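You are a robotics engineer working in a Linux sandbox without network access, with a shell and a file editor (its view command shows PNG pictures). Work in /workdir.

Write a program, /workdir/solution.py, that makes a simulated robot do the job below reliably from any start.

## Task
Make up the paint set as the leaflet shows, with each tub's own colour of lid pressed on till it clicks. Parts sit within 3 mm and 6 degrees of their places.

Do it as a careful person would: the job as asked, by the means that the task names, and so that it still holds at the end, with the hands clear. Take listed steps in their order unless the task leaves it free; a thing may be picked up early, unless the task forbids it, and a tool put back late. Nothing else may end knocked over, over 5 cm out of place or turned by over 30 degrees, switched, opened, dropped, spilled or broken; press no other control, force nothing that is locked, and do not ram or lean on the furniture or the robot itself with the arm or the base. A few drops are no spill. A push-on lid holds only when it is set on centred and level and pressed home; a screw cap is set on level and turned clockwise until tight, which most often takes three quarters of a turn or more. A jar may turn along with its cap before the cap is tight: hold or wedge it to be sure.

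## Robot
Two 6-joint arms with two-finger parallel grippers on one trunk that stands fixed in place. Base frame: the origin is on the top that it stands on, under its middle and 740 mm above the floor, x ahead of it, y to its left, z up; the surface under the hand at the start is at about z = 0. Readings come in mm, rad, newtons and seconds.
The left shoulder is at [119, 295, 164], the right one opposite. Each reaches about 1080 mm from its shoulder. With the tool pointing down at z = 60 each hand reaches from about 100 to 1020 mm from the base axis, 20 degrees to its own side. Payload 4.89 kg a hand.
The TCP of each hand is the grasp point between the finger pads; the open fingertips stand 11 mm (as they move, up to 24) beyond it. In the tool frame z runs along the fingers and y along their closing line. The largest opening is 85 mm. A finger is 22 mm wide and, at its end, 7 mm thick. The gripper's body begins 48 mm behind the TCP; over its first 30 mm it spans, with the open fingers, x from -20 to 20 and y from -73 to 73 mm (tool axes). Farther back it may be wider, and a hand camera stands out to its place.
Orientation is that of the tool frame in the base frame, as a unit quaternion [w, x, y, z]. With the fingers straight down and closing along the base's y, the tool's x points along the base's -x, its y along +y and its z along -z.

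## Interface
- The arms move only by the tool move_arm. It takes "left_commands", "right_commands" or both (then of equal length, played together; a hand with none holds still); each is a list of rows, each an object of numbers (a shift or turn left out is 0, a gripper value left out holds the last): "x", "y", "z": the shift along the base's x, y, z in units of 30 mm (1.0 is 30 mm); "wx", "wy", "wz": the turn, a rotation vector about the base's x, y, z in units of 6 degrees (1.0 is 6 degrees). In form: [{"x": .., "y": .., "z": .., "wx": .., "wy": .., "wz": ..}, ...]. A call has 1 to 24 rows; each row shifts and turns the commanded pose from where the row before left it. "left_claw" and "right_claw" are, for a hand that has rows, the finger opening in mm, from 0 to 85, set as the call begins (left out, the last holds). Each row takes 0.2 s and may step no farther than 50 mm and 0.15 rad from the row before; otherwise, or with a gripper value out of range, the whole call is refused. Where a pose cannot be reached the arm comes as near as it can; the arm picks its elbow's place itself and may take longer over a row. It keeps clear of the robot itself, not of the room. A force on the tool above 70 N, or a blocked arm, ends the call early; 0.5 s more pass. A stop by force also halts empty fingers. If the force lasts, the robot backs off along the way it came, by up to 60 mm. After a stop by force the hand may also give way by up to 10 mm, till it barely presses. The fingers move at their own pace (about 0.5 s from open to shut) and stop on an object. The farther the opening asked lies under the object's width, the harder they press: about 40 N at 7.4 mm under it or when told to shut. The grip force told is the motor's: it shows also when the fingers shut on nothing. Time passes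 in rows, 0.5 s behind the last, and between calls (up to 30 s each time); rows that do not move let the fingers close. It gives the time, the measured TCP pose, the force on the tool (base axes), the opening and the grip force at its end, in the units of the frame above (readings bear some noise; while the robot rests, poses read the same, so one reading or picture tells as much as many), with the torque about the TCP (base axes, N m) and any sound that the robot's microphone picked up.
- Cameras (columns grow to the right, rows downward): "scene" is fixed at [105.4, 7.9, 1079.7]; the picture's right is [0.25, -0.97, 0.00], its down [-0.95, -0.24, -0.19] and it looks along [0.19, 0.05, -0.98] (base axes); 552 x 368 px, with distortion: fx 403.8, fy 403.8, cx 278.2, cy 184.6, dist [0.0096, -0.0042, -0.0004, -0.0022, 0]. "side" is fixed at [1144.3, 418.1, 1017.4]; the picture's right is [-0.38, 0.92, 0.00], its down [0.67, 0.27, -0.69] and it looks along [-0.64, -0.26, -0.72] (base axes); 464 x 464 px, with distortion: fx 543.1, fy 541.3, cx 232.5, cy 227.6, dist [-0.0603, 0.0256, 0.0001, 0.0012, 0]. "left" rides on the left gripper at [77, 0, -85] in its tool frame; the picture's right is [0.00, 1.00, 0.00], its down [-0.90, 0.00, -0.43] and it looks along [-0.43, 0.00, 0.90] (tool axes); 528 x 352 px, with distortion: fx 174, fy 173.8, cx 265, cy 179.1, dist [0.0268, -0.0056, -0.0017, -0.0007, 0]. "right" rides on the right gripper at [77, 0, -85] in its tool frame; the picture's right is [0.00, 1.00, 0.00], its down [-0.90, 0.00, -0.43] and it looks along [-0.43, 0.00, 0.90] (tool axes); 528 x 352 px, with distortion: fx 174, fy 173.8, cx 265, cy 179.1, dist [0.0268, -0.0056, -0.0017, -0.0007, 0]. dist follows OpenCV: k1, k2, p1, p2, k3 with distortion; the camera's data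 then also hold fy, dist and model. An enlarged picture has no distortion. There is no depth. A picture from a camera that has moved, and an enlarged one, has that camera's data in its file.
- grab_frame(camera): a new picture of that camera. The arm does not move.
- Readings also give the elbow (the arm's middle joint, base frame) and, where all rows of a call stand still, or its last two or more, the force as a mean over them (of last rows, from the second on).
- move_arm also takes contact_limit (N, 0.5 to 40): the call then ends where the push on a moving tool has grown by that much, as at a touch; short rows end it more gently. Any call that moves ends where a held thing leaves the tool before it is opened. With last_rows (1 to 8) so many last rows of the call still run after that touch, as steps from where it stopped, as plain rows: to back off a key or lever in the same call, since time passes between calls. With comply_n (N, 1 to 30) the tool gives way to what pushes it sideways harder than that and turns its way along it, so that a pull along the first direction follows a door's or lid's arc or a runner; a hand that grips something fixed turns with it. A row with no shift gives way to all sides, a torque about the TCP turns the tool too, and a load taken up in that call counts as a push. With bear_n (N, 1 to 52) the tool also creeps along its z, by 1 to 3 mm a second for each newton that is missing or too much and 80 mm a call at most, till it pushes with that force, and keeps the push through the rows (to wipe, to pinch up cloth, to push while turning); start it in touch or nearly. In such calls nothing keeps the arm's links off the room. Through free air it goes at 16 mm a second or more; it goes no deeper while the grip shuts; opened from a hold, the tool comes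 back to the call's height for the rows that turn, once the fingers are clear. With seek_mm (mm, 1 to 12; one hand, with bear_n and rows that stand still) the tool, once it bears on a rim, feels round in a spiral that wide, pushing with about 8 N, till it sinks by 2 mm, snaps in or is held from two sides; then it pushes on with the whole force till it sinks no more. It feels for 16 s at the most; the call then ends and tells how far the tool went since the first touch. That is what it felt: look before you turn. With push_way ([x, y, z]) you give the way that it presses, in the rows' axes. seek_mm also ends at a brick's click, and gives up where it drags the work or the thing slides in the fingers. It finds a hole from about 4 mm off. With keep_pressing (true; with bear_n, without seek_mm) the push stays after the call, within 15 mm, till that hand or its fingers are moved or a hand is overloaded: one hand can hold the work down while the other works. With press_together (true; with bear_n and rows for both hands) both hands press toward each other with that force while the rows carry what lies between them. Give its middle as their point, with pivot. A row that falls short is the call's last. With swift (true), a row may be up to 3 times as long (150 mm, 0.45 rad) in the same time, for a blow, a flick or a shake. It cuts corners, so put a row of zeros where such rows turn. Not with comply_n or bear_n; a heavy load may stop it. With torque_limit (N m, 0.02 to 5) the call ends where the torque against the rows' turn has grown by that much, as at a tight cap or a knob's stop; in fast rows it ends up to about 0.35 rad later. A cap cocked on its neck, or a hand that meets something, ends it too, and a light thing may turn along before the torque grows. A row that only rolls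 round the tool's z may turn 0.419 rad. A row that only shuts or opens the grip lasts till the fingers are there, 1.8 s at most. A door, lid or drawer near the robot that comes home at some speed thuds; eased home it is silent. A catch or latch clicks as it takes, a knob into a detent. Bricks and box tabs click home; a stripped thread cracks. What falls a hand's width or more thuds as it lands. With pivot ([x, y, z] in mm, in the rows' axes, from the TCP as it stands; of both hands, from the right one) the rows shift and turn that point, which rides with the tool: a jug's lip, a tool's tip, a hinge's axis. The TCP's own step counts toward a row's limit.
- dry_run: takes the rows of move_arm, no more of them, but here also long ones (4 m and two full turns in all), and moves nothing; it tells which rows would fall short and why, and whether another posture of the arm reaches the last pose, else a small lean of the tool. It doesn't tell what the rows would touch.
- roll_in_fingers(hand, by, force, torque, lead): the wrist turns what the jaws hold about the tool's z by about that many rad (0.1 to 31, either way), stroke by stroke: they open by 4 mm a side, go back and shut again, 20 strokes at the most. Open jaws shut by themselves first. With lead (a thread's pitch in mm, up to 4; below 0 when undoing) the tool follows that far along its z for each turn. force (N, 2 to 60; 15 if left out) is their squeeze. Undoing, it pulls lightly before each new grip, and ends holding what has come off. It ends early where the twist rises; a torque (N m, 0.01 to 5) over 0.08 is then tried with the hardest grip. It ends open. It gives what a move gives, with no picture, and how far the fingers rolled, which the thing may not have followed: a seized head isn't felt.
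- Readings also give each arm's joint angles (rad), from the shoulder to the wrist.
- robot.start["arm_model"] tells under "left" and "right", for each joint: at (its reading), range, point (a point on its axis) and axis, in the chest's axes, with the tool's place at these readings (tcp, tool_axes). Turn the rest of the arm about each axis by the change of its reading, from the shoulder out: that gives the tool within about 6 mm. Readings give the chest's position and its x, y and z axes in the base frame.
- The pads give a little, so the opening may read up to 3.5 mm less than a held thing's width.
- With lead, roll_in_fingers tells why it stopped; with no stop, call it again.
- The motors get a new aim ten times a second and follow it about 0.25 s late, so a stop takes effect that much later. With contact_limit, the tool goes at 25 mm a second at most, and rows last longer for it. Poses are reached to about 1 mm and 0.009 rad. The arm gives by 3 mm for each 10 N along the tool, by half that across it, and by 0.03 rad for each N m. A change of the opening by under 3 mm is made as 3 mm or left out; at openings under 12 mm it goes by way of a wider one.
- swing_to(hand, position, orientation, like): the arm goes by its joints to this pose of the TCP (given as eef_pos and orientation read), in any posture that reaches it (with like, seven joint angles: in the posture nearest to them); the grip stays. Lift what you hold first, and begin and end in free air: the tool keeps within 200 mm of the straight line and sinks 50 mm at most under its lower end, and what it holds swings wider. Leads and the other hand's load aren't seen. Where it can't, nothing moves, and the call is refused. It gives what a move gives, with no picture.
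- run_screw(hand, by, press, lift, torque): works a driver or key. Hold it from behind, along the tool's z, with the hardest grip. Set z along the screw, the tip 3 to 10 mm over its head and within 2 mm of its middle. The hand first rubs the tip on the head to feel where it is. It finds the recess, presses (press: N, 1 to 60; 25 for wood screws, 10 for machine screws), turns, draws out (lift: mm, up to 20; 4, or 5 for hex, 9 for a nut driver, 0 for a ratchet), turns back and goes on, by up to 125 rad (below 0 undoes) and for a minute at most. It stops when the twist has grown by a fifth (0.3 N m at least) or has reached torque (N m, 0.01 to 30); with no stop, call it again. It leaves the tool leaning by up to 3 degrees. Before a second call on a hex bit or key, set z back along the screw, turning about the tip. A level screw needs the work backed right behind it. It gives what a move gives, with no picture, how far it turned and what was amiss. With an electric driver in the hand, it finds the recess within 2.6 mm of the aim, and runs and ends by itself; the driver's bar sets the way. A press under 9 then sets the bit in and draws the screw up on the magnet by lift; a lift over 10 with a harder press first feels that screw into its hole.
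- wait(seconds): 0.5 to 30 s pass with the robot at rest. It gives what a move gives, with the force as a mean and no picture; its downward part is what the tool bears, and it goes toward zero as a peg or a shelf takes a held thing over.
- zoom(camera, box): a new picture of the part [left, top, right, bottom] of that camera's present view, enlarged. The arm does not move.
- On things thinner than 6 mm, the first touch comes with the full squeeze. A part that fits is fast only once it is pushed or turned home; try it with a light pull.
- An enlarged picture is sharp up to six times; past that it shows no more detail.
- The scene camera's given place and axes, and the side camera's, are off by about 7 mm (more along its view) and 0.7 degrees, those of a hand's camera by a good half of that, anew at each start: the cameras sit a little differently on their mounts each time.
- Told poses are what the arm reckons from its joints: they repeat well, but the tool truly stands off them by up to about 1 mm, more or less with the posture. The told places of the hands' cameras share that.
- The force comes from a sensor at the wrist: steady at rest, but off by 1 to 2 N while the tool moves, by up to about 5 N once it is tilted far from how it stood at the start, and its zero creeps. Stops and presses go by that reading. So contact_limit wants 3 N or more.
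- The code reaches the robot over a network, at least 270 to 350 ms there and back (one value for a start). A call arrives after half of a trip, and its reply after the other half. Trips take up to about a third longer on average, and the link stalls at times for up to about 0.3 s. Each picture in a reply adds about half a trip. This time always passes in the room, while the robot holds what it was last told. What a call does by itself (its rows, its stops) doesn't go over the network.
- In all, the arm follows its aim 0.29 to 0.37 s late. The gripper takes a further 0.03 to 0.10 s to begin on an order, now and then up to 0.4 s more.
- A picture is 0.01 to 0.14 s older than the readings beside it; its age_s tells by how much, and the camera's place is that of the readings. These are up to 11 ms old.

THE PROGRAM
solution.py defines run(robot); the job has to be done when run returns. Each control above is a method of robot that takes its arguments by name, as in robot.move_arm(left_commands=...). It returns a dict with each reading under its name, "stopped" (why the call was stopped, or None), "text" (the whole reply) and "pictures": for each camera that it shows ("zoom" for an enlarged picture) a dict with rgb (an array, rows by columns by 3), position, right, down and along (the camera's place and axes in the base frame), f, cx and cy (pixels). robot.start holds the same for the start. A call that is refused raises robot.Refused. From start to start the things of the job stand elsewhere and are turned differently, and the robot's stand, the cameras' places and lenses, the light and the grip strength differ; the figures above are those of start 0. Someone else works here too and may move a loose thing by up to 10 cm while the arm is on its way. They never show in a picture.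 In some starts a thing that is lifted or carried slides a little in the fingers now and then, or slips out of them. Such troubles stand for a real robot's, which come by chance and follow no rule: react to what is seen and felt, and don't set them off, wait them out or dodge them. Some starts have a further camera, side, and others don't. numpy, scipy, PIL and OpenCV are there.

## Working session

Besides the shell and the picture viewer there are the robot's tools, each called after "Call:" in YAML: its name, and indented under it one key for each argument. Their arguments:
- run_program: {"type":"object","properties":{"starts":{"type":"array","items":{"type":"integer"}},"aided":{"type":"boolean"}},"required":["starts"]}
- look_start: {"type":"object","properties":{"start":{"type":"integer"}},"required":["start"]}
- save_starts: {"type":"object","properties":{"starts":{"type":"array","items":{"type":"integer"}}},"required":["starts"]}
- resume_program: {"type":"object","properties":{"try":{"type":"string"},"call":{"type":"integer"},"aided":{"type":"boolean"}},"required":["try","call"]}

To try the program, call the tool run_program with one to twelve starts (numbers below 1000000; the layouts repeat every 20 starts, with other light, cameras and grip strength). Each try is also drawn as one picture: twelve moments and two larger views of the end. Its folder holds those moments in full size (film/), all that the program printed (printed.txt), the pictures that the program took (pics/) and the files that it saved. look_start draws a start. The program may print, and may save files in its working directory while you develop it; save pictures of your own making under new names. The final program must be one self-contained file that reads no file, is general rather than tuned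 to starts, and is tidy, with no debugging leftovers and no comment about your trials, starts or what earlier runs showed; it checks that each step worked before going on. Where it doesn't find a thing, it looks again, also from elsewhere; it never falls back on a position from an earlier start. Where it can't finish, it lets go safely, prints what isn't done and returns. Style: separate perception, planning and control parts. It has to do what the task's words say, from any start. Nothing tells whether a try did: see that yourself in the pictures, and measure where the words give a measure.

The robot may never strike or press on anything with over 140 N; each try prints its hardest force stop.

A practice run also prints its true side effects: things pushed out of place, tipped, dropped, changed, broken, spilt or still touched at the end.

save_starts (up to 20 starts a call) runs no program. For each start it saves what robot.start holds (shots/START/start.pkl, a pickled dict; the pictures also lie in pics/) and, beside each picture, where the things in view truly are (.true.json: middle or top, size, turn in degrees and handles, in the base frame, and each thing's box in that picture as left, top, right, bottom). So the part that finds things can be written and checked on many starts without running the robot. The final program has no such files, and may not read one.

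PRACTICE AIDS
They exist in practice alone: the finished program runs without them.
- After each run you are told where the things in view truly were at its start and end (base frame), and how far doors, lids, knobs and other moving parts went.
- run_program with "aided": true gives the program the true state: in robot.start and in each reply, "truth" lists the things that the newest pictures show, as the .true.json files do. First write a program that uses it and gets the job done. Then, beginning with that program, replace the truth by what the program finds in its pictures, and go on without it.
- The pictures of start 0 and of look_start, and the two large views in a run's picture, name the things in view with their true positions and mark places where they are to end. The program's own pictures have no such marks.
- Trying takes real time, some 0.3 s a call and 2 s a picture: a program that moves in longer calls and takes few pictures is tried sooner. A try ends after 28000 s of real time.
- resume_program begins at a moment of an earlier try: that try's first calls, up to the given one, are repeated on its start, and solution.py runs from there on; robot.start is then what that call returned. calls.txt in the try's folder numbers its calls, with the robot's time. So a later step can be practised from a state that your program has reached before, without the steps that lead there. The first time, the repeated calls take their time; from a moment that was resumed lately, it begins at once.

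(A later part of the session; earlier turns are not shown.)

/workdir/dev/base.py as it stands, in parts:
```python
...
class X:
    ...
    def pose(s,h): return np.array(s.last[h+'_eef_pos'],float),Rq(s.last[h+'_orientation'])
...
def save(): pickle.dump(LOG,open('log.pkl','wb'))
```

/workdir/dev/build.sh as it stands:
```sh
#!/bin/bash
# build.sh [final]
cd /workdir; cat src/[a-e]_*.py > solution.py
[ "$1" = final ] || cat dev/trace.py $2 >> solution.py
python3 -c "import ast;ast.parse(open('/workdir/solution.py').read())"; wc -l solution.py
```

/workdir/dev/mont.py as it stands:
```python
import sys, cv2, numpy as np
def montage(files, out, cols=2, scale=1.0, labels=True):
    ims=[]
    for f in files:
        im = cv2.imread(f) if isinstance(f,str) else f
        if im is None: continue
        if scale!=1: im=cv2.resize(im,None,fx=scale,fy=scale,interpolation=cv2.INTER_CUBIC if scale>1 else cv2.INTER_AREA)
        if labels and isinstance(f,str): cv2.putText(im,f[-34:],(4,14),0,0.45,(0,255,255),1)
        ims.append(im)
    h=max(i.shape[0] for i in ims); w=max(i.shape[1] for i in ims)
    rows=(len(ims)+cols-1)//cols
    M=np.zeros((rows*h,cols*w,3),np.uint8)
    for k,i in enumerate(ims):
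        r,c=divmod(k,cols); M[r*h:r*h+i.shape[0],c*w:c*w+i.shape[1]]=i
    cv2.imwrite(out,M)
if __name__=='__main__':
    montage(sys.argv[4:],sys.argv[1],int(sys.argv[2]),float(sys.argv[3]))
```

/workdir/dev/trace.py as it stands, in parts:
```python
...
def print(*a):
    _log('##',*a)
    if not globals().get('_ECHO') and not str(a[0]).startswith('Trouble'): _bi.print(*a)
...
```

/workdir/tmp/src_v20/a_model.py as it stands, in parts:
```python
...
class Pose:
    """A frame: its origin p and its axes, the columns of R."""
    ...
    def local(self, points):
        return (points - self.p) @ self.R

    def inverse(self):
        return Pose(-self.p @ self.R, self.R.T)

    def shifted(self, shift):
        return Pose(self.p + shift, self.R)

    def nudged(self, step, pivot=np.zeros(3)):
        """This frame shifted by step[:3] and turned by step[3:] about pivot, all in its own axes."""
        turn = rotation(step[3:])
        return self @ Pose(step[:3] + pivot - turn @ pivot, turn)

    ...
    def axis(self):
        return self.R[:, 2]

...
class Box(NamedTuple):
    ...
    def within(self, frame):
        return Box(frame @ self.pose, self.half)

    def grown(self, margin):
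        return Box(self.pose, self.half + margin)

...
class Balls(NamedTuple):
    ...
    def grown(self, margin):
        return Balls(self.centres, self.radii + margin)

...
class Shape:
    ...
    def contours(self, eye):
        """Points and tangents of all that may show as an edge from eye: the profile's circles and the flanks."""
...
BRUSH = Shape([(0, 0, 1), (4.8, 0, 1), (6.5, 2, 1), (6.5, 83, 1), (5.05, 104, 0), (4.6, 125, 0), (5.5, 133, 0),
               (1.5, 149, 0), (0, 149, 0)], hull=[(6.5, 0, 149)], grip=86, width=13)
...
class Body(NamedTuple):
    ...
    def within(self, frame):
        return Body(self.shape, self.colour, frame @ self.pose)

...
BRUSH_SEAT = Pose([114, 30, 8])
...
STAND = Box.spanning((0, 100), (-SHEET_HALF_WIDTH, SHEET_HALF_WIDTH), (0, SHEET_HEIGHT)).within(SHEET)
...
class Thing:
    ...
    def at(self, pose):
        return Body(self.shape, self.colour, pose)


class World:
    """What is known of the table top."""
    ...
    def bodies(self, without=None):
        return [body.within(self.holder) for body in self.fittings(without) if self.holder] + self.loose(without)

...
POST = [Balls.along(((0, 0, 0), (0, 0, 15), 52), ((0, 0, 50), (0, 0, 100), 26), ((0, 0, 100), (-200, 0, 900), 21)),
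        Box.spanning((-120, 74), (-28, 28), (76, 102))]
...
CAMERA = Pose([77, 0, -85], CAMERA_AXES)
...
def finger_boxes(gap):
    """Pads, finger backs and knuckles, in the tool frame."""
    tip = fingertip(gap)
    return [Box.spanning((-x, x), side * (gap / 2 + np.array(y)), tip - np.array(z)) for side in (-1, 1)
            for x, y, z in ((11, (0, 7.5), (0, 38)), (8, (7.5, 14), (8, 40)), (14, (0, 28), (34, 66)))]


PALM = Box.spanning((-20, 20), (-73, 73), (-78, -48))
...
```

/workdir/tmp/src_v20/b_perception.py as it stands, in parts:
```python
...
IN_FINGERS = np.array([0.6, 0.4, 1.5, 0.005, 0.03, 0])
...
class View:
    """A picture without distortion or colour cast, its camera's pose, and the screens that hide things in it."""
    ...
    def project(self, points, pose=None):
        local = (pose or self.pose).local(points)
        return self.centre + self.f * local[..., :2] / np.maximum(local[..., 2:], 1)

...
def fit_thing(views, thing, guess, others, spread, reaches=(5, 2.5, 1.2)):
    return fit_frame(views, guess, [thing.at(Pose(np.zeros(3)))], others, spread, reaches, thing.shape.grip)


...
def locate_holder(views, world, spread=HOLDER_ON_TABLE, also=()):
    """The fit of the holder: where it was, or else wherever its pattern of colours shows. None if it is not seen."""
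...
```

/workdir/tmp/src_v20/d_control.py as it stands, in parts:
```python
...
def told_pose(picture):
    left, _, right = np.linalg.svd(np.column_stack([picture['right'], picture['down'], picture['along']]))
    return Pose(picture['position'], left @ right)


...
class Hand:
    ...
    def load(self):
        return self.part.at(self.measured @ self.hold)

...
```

```bash
cd /workdir && dev/build.sh final; grep "calibrate" runs/031_start145/trace.txt; grep -B3 -A24 "take: brush" runs/031_start145/trace.txt | cut -c1-190 | head -50; grep "hover" runs/031_start145/trace.txt | cut -c1-120; sed -n 40,70p dev/replay.py
```

```text
1935 solution.py
  [30] t76.5 calibrate: left [ 1.8 -0.4 -3.3] [-0.54 -0.38  0.2 ] holder [176.8, 56.8, 0.0] lean0 yaw21
  [68] t159.6 calibrate: right [ 0.2 -4.5 -4.1] [-0.01  0.52 -0.44] holder [176.9, 57.0, 0.0] lean0 yaw21
  [340] t637.1 is_seated: green lid True off [-0.3  0.4 -0.4] lean 0.0 sup1.00/29 TRUE [133.0, 9.0, 37.0] tilt0 z[31.0, 43.0]
  [346] t645.4 measure: brush [499.6, -78.5, 8.0] lean0 yaw0 sup1.00/46 TRUE [499.0, -79.0, 83.0] tilt0 z[8.0, 157.0]
    [349] t652.0 lim 5 [499.6, -78.2, 115.2] F [0.2, -0.6, 1.1] gap 29.3 
  [351] t656.0 take: brush right seat open29 hold [ -0.5  -0.  107.3] pitch 0.1 gap 12.7
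  [354] t660.2 measure_hold: [ -0.4   0.3 108.5] pitch 0.2 sup1.00/96 TRUE [273.0, 126.0, 129.0] tilt0 z[54.0, 203.0]
  [355] t662.5 hover: goal [272.9 125.1 116.5] holder [176.9  57.2] 20.6 sup0.84/178
    [356] t666.3 lim 4 [273.0, 125.6, 117.1] F [-0.6, 0.1, 2.2] gap 12.7 touch
  [359] t670.0 is_seated: brush True off [ 0.1 -0.2  0.2] lean 0.3 sup0.89/55 TRUE [273.0, 125.0, 83.0] tilt0 z[8.0, 157.0]
  [366] t681.7 is_seated: yellow lid True off [0.7 0.2 0. ] lean 0.0 sup1.00/58 TRUE [221.0, 106.0, 37.0] tilt0 z[31.0, 43.0]
  [366] t681.7 is_seated: orange lid True off [0.9 0.3 0.2] lean 0.0 sup1.00/55 TRUE [167.0, 85.0, 37.0] tilt0 z[31.0, 43.0]
  [366] t681.7 is_seated: red lid True off [-0.3 -0.1  0.7] lean 0.0 sup1.00/70 TRUE [112.0, 64.0, 37.0] tilt0 z[31.0, 43.0]
  [366] t681.7 is_seated: purple lid True off [ 0.6 -0.3  0.5] lean 0.0 sup1.00/54 TRUE [242.0, 49.0, 37.0] tilt0 z[31.0, 43.0]
  [366] t681.7 is_seated: blue lid True off [0.6 0.3 0.1] lean 0.0 sup1.00/58 TRUE [188.0, 29.0, 37.0] tilt0 z[31.0, 43.0]
  [366] t681.7 is_seated: green lid True off [-0.   0.8  0.4] lean 0.0 sup1.00/58 TRUE [133.0, 9.0, 37.0] tilt0 z[31.0, 43.0]
  [366] t681.7 is_seated: brush True off [-0.   0.3  1.9] lean 0.3 sup0.99/168 TRUE [273.0, 125.0, 83.0] tilt0 z[8.0, 157.0]
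## The paint set is made up.
END t698.6 calls 370 cpu 60
  [45] t102.1 hover: goal [220.4 105.   46.2] holder [176.5  56.3] 20.6 sup0.98/294
  [83] t184.4 hover: goal [166.4  84.9  44.8] holder [177.   57.1] 20.6 sup0.93/303
  [102] t217.8 hover: goal [112.1  64.7  46.2] holder [176.6  57.5] 20.7 sup0.90/228
  [179] t355.9 hover: goal [242.3  49.2  46.8] holder [177.1  57.3] 20.5 sup0.96/129
  [198] t389.1 hover: goal [187.9  28.5  46.2] holder [177.  57.] 20.5 sup0.83/183
  [217] t422.9 hover: goal [132.4   8.6  46.3] holder [176.7  57. ] 20.5 sup0.88/139
  [236] t454.2 hover: goal [220.5 105.6  57.1] holder [176.9  56.7] 20.8 sup0.74/100
  [256] t489.9 hover: goal [166.5  85.6  57.1] holder [176.5  57.1] 20.5 sup0.87/112
  [276] t527.4 hover: goal [111.7  64.8  56.8] holder [176.5  56.7] 20.5 sup0.73/108
  [296] t562.3 hover: goal [242.2  49.7  57.4] holder [176.9  56.8] 20.8 sup0.71/89
  [315] t592.2 hover: goal [188.1  29.   57.2] holder [177.   56.8] 20.9 sup0.85/122
  [335] t628.0 hover: goal [133.2   9.2  57. ] holder [176.6  57.4] 20.7 sup0.89/113
  [355] t662.5 hover: goal [272.9 125.1 116.5] holder [176.9  57.2] 20.6 sup0.84/178
    for n in ns:
        fs=[f for f in G['_fits'] if f[0]==n]
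        for _,views,r,members,others in (fs[-last:] if last else fs):
            for v,e in zip(views,r.edges): ims.append(lib.overlay(v,[b.within(r.pose) for b in members]+others,[e],scale,f'{n} sup {r.support:.2f}'))
    montage(ims[:12],out,cols)
```

```bash
cd /workdir && cat > tmp/h2.py <<'E'
import sys,pickle,glob,json,numpy as np,cv2
from PIL import Image
src=''.join(open(f).read() for f in sorted(glob.glob('/workdir/src/[a-e]_*.py')))
exec(src)
def up(p): return None if p is None else Pose(p[0],np.array(p[1]))
d='runs/031_start145'; rec=pickle.load(open(d+'/rec.pkl','rb')); st=pickle.load(open(d+'/states.pkl','rb'))[353]
good=[f for f in glob.glob(d+'/pics/*zoom.json') if np.allclose(json.load(open(f))['position'],rec[354][2]['pictures']['zoom']['position'],atol=.11)][0]
aim,claw,cam,cal,pn,hold=st['hands']['right']; hold=up(hold)
w=World(); w.holder=up(st['holder']); w.stand=up(st['stand'])
T={t.name:t for t in w.parts+[w.block]}
for n,(p,h,pl,u) in st['things'].items(): T[n].pose,T[n].placed,T[n].upset=up(p),pl,u
outs=[]
for f in [good]+[f'runs/030_start145/pics/{n}_zoom.json' for n in (338,347,356)]:
    pic=json.load(open(f)); pic['rgb']=np.array(Image.open(f[:-4]+'png').convert('RGB'))
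    tool=told_pose(pic)@CAMERA.inverse()
    scr=[b.grown(1.5).within(tool) for b in finger_boxes(12.7)+[PALM]]+[STAND.within(w.stand).grown(4)]+POST
    v=View(pic,tool@up(cam),scr); part=T['brush']
    print(f,'tool',tool.p.round(1))
    for name,spread in (('std',IN_FINGERS),('wide',IN_FINGERS*np.array([1,1,4,8,1,1]))):
        fit=fit_thing([v],part,tool@hold,w.bodies(),spread,(6,3,1.5,1.2)); h=tool.inverse()@fit.pose
        print('  ',name,round(fit.support,2),fit.edges[0].expected,h.p.round(1),np.degrees(h.axis[:2]).round(1),'base',fit.pose.p.round(1))
    hf=locate_holder([v],w,also=[part.at(fit.pose)]); print('   socket',hf and hf.pose(BRUSH_SEAT.p).round(1))
    im=cv2.resize(pic['rgb'],None,fx=4,fy=4,interpolation=cv2.INTER_CUBIC); e=fit.edges[0]
    for q in e.pixels: cv2.circle(im,tuple(int(4*x+1.5) for x in q),1,(255,0,0),-1)
    loc,_=BRUSH.contours(fit.pose.local(v.pose.p))
    for q in v.project(fit.pose(loc)): cv2.circle(im,tuple(int(4*x+1.5) for x in q),1,(0,255,0),-1)
    outs.append(im[480:1150,860:1280])
Image.fromarray(np.hstack(outs)).save('tmp/m.png')
E
python3 tmp/h2.py
```

```text
runs/031_start145/pics/401_zoom.json tool [272.6 126.5 162.5]
   std 1.0 96 [ -0.4   0.3 108.5] [ 0.2 -0.3] base [272.4 126.7  53.9]
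   wide 1.0 96 [ -0.5   0.4 108.9] [ 0.1 -0.4] base [272.6 126.7  53.5]
   socket [273.3 125.3   8. ]
runs/030_start145/pics/338_zoom.json tool [273.3 126.2 162.4]
   std 0.56 99 [ -2.3  -4.2 107.4] [1.1 1.3] base [273.5 121.1  55. ]
   wide 0.72 96 [ -4.4  -5.4 109.3] [2.5 2.9] base [274.7 119.   53.1]
   socket [273.1 125.8   8. ]
runs/030_start145/pics/347_zoom.json tool [275.3 128.6 164. ]
   std 0.07 84 [ -2.1  -2.4 107.9] [1.3 0.6] base [266.8 130.7  56.4]
   wide 0.41 95 [-1.8 -8.8 98.9] [0.6 5.4] base [264.1 124.9  65.4]
   socket [272.9 125.4   8. ]
runs/030_start145/pics/356_zoom.json tool [282.2 126.9 173.7]
   std 0.09 90 [-3.100e+00  1.000e-01  1.108e+02] [ 2.4 -0. ] base [259.6 140.1  66. ]
   wide 0.17 102 [  4.    8.2 112.9] [-2.7 -5.3] base [257.4 150.9  65.9]
   socket [273.3 124.6   8. ]
```

View /workdir/tmp/m.png

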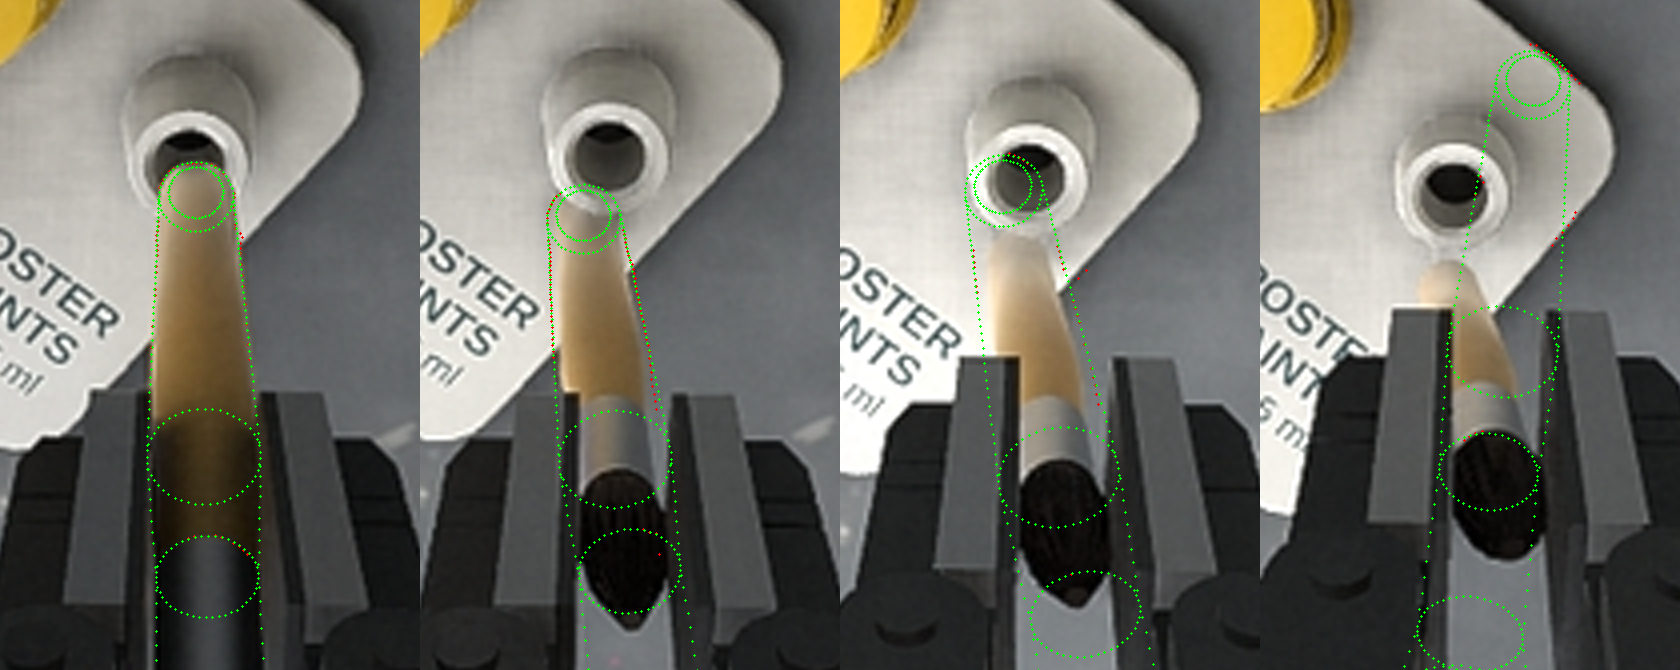

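```bash
cd /workdir && cat > solution.py <<'E'
def run(robot):
    s = robot.start
    print({k: s[k] for k in s if k in ('right_eef_pos', 'right_finger_gap', 'right_gripper_force', 'right_ft_force')})
    r = robot.grab_frame(camera='right')
    print([(t['centre'], t.get('tilt'), t.get('foot_top_z')) for t in r['truth'] if t['name'] == 'chubby brush'])
E
```

```text
(no output)
```

Call:
resume_program:
  try: "030_start145"
  call: 293
  aided: true

```text
start 145: the program ran to its end; ended at 550 s after 1 calls; force stops 0; side effects: ps brush is still touched; picture: runs/032_start145/film.png
truly, at the start (base frame, mm): paint holder middle [199.0, 65.0, 19.0], turned 21.0 degrees; red paint tub middle [422.0, 65.0, 15.0], turned 145.0 degrees; orange paint tub middle [251.0, 339.0, 15.0], turned -40.0 degrees; yellow paint tub middle [503.0, 137.0, 15.0], turned -2.0 degrees; green paint tub middle [416.0, -74.0, 15.0], turned 114.0 degrees; blue paint tub middle [442.0, 233.0, 15.0], turned 82.0 degrees; purple paint tub middle [498.0, 63.0, 15.0], turned -98.0 degrees; chubby brush middle [499.0, -79.0, 83.0], turned -84.0 degrees; red tub lid middle [546.0, -250.0, 6.0], turned 163.0 degrees; orange tub lid middle [459.0, -209.0, 6.0], turned 132.0 degrees; yellow tub lid middle [142.0, -96.0, 6.0], turned -114.0 degrees; green tub lid middle [406.0, -313.0, 6.0], turned -18.0 degrees; blue tub lid middle [218.0, -144.0, 6.0], turned 71.0 degrees; purple tub lid middle [316.0, -242.0, 6.0], turned 17.0 degrees; leaflet middle [672.0, 169.0, 133.0], turned -89.0 degrees; brush block middle [499.0, -79.0, 18.0], turned -84.0 degrees
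truly, at the end (base frame, mm): paint holder middle [199.0, 65.0, 19.0], turned 21.0 degrees; red paint tub middle [112.0, 64.0, 23.0], turned 172.0 degrees; orange paint tub middle [166.0, 85.0, 23.0], turned -40.0 degrees; yellow paint tub middle [221.0, 105.0, 23.0], turned -33.0 degrees; green paint tub middle [133.0, 9.0, 23.0], turned 9.0 degrees; blue paint tub middle [187.0, 29.0, 23.0], turned 82.0 degrees; purple paint tub middle [241.0, 49.0, 23.0], turned -83.0 degrees; chubby brush middle [499.0, -79.0, 130.0], turned -84.0 degrees; red tub lid middle [112.0, 64.0, 37.0], turned -124.0 degrees; orange tub lid middle [166.0, 85.0, 37.0], turned -154.0 degrees; yellow tub lid middle [221.0, 105.0, 37.0], turned -114.0 degrees; green tub lid middle [133.0, 9.0, 37.0], turned -34.0 degrees; blue tub lid middle [187.0, 29.0, 37.0], turned 86.0 degrees; purple tub lid middle [241.0, 49.0, 37.0], turned 76.0 degrees; brush block middle [499.0, -79.0, 18.0], turned -84.0 degrees; leaflet middle [672.0, 169.0, 133.0], turned -89.0 degrees
{'right_eef_pos': [499.1, -78.7, 162.7], 'right_ft_force': [-0.1, 0.1, 0.2], 'right_finger_gap': 12.7, 'right_gripper_force': 20.3}
[([499.0, -79.0, 130.0], 0, [55.0, 205.0])]
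```

Call:
resume_program:
  try: "030_start145"
  call: 295
  aided: true

```text
start 145: the program ran to its end; ended at 554 s after 1 calls; force stops 0; side effects: ps brush is still touched; picture: runs/033_start145/film.png
truly, at the start (base frame, mm): paint holder middle [199.0, 65.0, 19.0], turned 21.0 degrees; red paint tub middle [422.0, 65.0, 15.0], turned 145.0 degrees; orange paint tub middle [251.0, 339.0, 15.0], turned -40.0 degrees; yellow paint tub middle [503.0, 137.0, 15.0], turned -2.0 degrees; green paint tub middle [416.0, -74.0, 15.0], turned 114.0 degrees; blue paint tub middle [442.0, 233.0, 15.0], turned 82.0 degrees; purple paint tub middle [498.0, 63.0, 15.0], turned -98.0 degrees; chubby brush middle [499.0, -79.0, 83.0], turned -84.0 degrees; red tub lid middle [546.0, -250.0, 6.0], turned 163.0 degrees; orange tub lid middle [459.0, -209.0, 6.0], turned 132.0 degrees; yellow tub lid middle [142.0, -96.0, 6.0], turned -114.0 degrees; green tub lid middle [406.0, -313.0, 6.0], turned -18.0 degrees; blue tub lid middle [218.0, -144.0, 6.0], turned 71.0 degrees; purple tub lid middle [316.0, -242.0, 6.0], turned 17.0 degrees; leaflet middle [672.0, 169.0, 133.0], turned -89.0 degrees; brush block middle [499.0, -79.0, 18.0], turned -84.0 degrees
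truly, at the end (base frame, mm): paint holder middle [199.0, 65.0, 19.0], turned 21.0 degrees; red paint tub middle [112.0, 64.0, 23.0], turned 172.0 degrees; orange paint tub middle [166.0, 85.0, 23.0], turned -40.0 degrees; yellow paint tub middle [221.0, 105.0, 23.0], turned -33.0 degrees; green paint tub middle [133.0, 9.0, 23.0], turned 9.0 degrees; blue paint tub middle [187.0, 29.0, 23.0], turned 82.0 degrees; purple paint tub middle [241.0, 49.0, 23.0], turned -83.0 degrees; chubby brush middle [273.0, 125.0, 131.0], turned -54.0 degrees; red tub lid middle [112.0, 64.0, 37.0], turned -124.0 degrees; orange tub lid middle [166.0, 85.0, 37.0], turned -154.0 degrees; yellow tub lid middle [221.0, 105.0, 37.0], turned -114.0 degrees; green tub lid middle [133.0, 9.0, 37.0], turned -34.0 degrees; blue tub lid middle [187.0, 29.0, 37.0], turned 86.0 degrees; purple tub lid middle [241.0, 49.0, 37.0], turned 76.0 degrees; brush block middle [499.0, -79.0, 18.0], turned -84.0 degrees; leaflet middle [672.0, 169.0, 133.0], turned -89.0 degrees
{'right_eef_pos': [272.8, 125.7, 163.5], 'right_ft_force': [0.1, 0.1, 0.4], 'right_finger_gap': 12.7, 'right_gripper_force': 20.3}
[([273.0, 125.0, 131.0], 0, [56.0, 205.0])]
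```

```bash
cd /workdir && dev/build.sh final
```

```text
1935 solution.py
```

```bash
cd /workdir && python3 - <<'E'
import pickle,glob,numpy as np
for f in sorted(glob.glob('runs/0[23]*/rec.pkl'))[-16:]:
    rec=pickle.load(open(f,'rb')); out={}
    for n,kw,c in rec:
        if n!='move_arm': continue
        h='left' if 'left_commands' in kw else 'right'
        if c[h+'_finger_gap']>kw[h+'_claw']+2.2: out.setdefault((h[0],round(kw[h+'_claw'])),[]).append((c[h+'_gripper_force'],c[h+'_finger_gap']))
    print(f[5:-8],{k:np.median(v,axis=0).round(1).tolist() for k,v in sorted(out.items())})
E
grep -h "measure_hold" runs/*/trace.txt | grep -v "pitch -\?[0-9]\.\|pitch -\?1[12]\.\|pitch -\?2[34]\.\|pitch -\?5[456]\.\|pitch -\?14[3-6]\|pitch -\?6[5-8]\|pitch -\?15[3-6]" | cut -c1-150 | tail -30
```

```text
025_start104 {('r', 4): [23.9, 12.8], ('r', 22): [33.2, 30.7], ('r', 25): [27.8, 33.6]}
025_start113 {('l', 4): [26.1, 12.8], ('l', 25): [28.6, 34.0], ('r', 22): [28.9, 30.8], ('r', 25): [26.0, 34.0]}
025_start117 {('l', 4): [30.3, 12.7], ('l', 22): [43.0, 30.7], ('l', 25): [35.4, 33.5], ('r', 22): [42.9, 30.7], ('r', 25): [43.2, 34.1]}
028_start133 {('l', 25): [35.3, 33.6], ('r', 4): [26.7, 12.9], ('r', 21): [28.5, 30.0], ('r', 22): [35.2, 30.8], ('r', 25): [35.2, 33.9]}
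  [2032] t4054.4 measure_hold: [-1.1 -0.1 25.9] pitch 15.5 sup0.96/23 TRUE [193.0, 120.0, 62.0] tilt37 z[43.0, 81.0]
  [2035] t4057.8 measure_hold: [-1.4 -0.2 26. ] pitch 15.6 sup0.93/28 TRUE [193.0, 119.0, 62.0] tilt23 z[47.0, 77.0]
  [2146] t4294.4 measure_hold: [-2.9 -0.1 26.2] pitch -25.4 sup0.96/25 TRUE [266.0, 144.0, 63.0] tilt2 z[56.0, 70.0]
  [2258] t4536.4 measure_hold: [ 8.6  0.3 25.8] pitch -32.5 sup1.00/25 TRUE [266.0, 139.0, 63.0] tilt62 z[41.0, 85.0]
  [2269] t4557.0 measure_hold: [ 8.6  0.1 25.7] pitch -33.4 sup1.00/33 TRUE [266.0, 143.0, 64.0] tilt3 z[57.0, 71.0]
  [2335] t4696.0 measure_hold: [-0.7  1.6 23.2] pitch -22.5 sup0.18/22 TRUE [267.0, 143.0, 62.0] tilt37 z[47.0, 77.0]
  [2338] t4701.6 measure_hold: [ 8.2  1.2 15.6] pitch -71.9 sup0.85/34 TRUE [268.0, 145.0, 61.0] tilt9 z[52.0, 71.0]
  [775] t1561.2 measure_hold: [87.5 -0.8 19.5] pitch -90.5 sup1.00/61 TRUE [347.0, -4.0, 62.0] tilt90 z[53.0, 71.0]
  [556] t1080.3 measure_hold: [ 1.1  0.1 25. ] pitch -15.7 sup0.97/33 TRUE [206.0, 37.0, 68.0] tilt19 z[56.0, 81.0]
  [559] t1084.0 measure_hold: [ 1.1  0.1 24.7] pitch -15.8 sup1.00/19 TRUE [169.0, 72.0, 62.0] tilt3 z[56.0, 69.0]
  [583] t1118.0 measure_hold: [-41.2  -1.   91.3] pitch 30.6 sup0.89/19 TRUE [260.0, -75.0, 80.0] tilt19 z[7.0, 153.0]
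  [586] t1123.0 measure_hold: [-80.2  -0.9  48.6] pitch 63.7 sup0.95/20 TRUE [260.0, -77.0, 79.0] tilt22 z[6.0, 151.0]
  [626] t1214.9 measure_hold: [66.6  0.3 67.9] pitch -57.3 sup0.91/115 TRUE [211.0, -97.0, 62.0] tilt90 z[53.0, 72.0]
  [629] t1220.8 measure_hold: [66.6  0.2 67.4] pitch -57.7 sup1.00/93 TRUE [252.0, -90.0, 130.0] tilt2 z[55.0, 205.0]
  [633] t1224.2 measure_hold: [66.7  0.3 66.9] pitch -58.0 sup1.00/92 TRUE [251.0, -91.0, 129.0] tilt3 z[54.0, 204.0]
  [538] t1057.9 measure_hold: [62.   1.3 82.8] pitch -45.0 sup0.96/120 TRUE [203.0, 140.0, 63.0] tilt90 z[53.0, 72.0]
  [541] t1064.2 measure_hold: [62.   1.2 83. ] pitch -44.9 sup1.00/96 TRUE [280.0, 2.0, 130.0] tilt1 z[55.0, 204.0]
  [548] t1073.2 measure_hold: [62.   1.1 83.2] pitch -44.8 sup1.00/98 TRUE [282.0, 1.0, 130.0] tilt1 z[55.0, 205.0]
  [106] t231.3 measure_hold: [-10.6  -0.1   7.1] pitch 141.9 sup0.97/37 TRUE [203.0, 142.0, 78.0] tilt141 z[53.0, 103.0]
  [207] t419.3 measure_hold: [-5.1 -0.1 36.6] pitch 20.8 sup1.00/97 TRUE [368.0, 232.0, 77.0] tilt45 z[51.0, 102.0]
  [210] t423.4 measure_hold: [-4.6 -0.1 36.9] pitch 19.8 sup1.00/93 TRUE [245.0, 85.0, 70.0] tilt1 z[55.0, 85.0]
  [481] t884.0 measure_hold: [-75.   -0.8 -19.8] pitch 118.2 sup1.00/35 TRUE [45.0, 108.0, 70.0] tilt94 z[55.0, 84.0]
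  [513] t948.2 measure_hold: [66.2 -0.9 68.6] pitch -57.1 sup0.99/96 TRUE [96.0, 173.0, 131.0] tilt1 z[57.0, 206.0]
  [520] t959.3 measure_hold: [66.4 -1.  67.8] pitch -57.6 sup1.00/96 TRUE [94.0, 168.0, 131.0] tilt2 z[56.0, 206.0]
  [78] t183.4 measure_hold: [14.5  0.6 11.7] pitch -117.8 sup0.97/31 TRUE [248.0, 121.0, 76.0] tilt118 z[55.0, 97.0]
  [356] t707.7 measure_hold: [ 1.2  0.8 19.4] pitch 43.6 sup0.83/18 TRUE [267.0, 89.0, 62.0] tilt0 z[56.0, 68.0]
  [493] t925.1 measure_hold: [92.6  0.5  7.3] pitch -100.0 sup1.00/66 TRUE [409.0, 6.0, 70.0] tilt87 z[58.0, 82.0]
  [451] t880.5 measure_hold: [84.  -0.5  3.8] pitch -101.8 sup1.00/76 TRUE [52.0, -150.0, 61.0] tilt90 z[52.0, 70.0]
  [277] t551.1 measure_hold: [ 2.7 -0.1 15.2] pitch 152.8 sup1.00/35 TRUE [144.0, 106.0, 66.0] tilt164 z[55.0, 78.0]
  [538] t1140.5 measure_hold: [ 82.7   0.2 -10.3] pitch -111.2 sup1.00/71 TRUE [204.0, -350.0, 66.0] tilt112 z[30.0, 103.0]Traceback (most recent call last):
  File "<stdin>", line 7, in <module>
KeyError: 'left_claw'
```

```bash
cd /workdir && python3 - <<'E'
s=open('tmp/h2.py').read()
a=s.index("    for name,spread"); b=s.index("    hf=locate")
s=s[:a]+'''    res=[]
    for slide,pitch in product((0,7,-7,14,21,28,35,42,49,56),(0,.25,-.25)):
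        guess=tool@hold.shifted(slide*Z).nudged(np.array([0,0,0,0,pitch,0]),BRUSH.grip+slide*Z)
        fit=fit_thing([v],part,guess,w.bodies(),IN_FINGERS*3,(6,3,1.5,1.2)); h=tool.inverse()@fit.pose
        res.append((fit.support,slide,pitch,fit,h))
    res.sort(key=lambda r:-r[0])
    for r in res[:6]: print('  ',round(r[0],2),r[3].edges[0].expected,r[1],r[2],r[4].p.round(1),np.degrees(r[4].axis[:2]).round(1),'base',r[3].pose.p.round(1))
    fit=res[0][3]
'''+s[b:]
open('tmp/h3.py','w').write(s)
E
python3 tmp/h3.py
```

```text
runs/031_start145/pics/401_zoom.json tool [272.6 126.5 162.5]
   1.0 96 0 0 [ -0.5   0.4 108.9] [ 0.1 -0.4] base [272.6 126.7  53.6]
   1.0 96 0 0.25 [ -0.5   0.4 108.9] [ 0.1 -0.4] base [272.6 126.7  53.6]
   1.0 96 7 0 [ -1.2   0.4 110.4] [-0.1 -0.4] base [273.2 126.4  52. ]
   0.99 96 7 0.25 [ -0.9   0.4 109.7] [-0.  -0.4] base [272.9 126.5  52.7]
   0.98 96 -7 0 [1.000e-01 3.000e-01 1.073e+02] [ 0.4 -0.4] base [272.  127.   55.1]
   0.84 93 14 0 [ -4.4   0.6 118.6] [ 2.1 -0.4] base [276.  124.9  43.9]
   socket [273.3 125.3   8. ]
runs/030_start145/pics/338_zoom.json tool [273.3 126.2 162.4]
   0.98 50 56 -0.25 [-24.   -5.3 156.8] [5.9 2.1] base [291.9 109.2   5.7]
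   0.98 48 35 0 [-13.6  -4.9 135.8] [6.6 1.6] base [283.  114.8  26.7]
   0.95 41 28 0 [-12.2  -4.6 133.7] [6.5 1.4] base [282.  115.7  28.7]
   0.91 32 21 0 [-13.1  -5.1 129.8] [8.3 1.4] base [282.4 114.8  32.6]
   0.8 87 42 0 [-13.4  -5.6 138.3] [5.8 2.1] base [282.5 114.2  24.1]
   0.68 40 49 -0.25 [-23.4  -4.5 152.2] [7.  1.6] base [291.7 110.1  10.3]
   socket [273.1 125.8   8. ]
runs/030_start145/pics/347_zoom.json tool [275.3 128.6 164. ]
   0.91 32 35 -0.25 [-32.1  -6.8 132.3] [14.3  2.5] base [288.5 113.2  29.2]
   0.9 31 28 -0.25 [-30.2  -6.8 128.4] [14.6  2.4] base [287.2 114.   33.3]
   0.74 35 14 -0.25 [-26.5  -6.7 120.5] [15.1  2.1] base [284.7 115.6  41.5]
   0.74 35 21 -0.25 [-28.4  -6.7 124.5] [14.9  2.2] base [286.  114.8  37.4]
   0.52 25 42 -0.25 [-36.8  -7.  142. ] [16.9  1.9] base [291.7 111.3  19.1]
   0.51 43 0 -0.25 [-20.   -6.5 106.1] [12.8  2.3] base [280.4 118.3  56.5]
   socket [272.9 125.4   8. ]
runs/030_start145/pics/356_zoom.json tool [282.2 126.9 173.7]
   0.47 40 21 -0.25 [-29.9  -3.  120.7] [14.8  0. ] base [278.1 125.6  49.4]
   0.46 39 7 -0.25 [-25.9  -3.2 113.4] [15.2  0. ] base [276.3 126.4  57.5]
   0.4 40 14 -0.25 [-27.7  -1.8 116.4] [15.1 -0.3] base [277.8 127.1  54.2]
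   0.36 33 0 -0.25 [-23.1  -0.6 108.1] [15.6 -0.4] base [276.5 129.3  63.4]
   0.29 35 -7 -0.25 [-1.930e+01 -1.000e-01  1.006e+02] [14.  -0.1] base [275.3 130.7  71.6]
   0.18 108 28 0 [  0.3   4.  138. ] [ 0.3 -0. ] base [252.6 148.8  40.6]
   socket [273.3 124.6   8. ]
```

View /workdir/tmp/m.png

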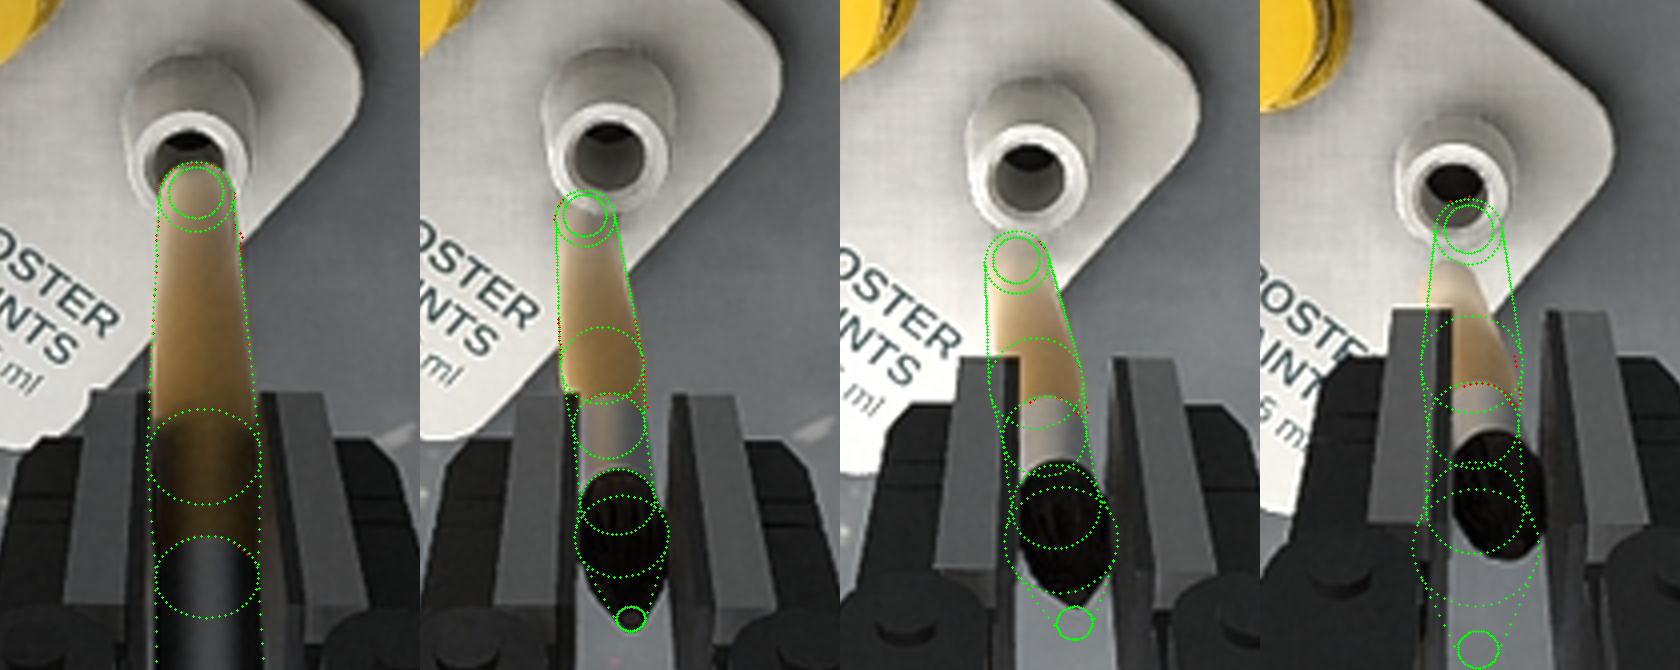

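```bash
cd /workdir && cmp solution.py tmp/solution_v20.py && echo same
```

```text
same
```

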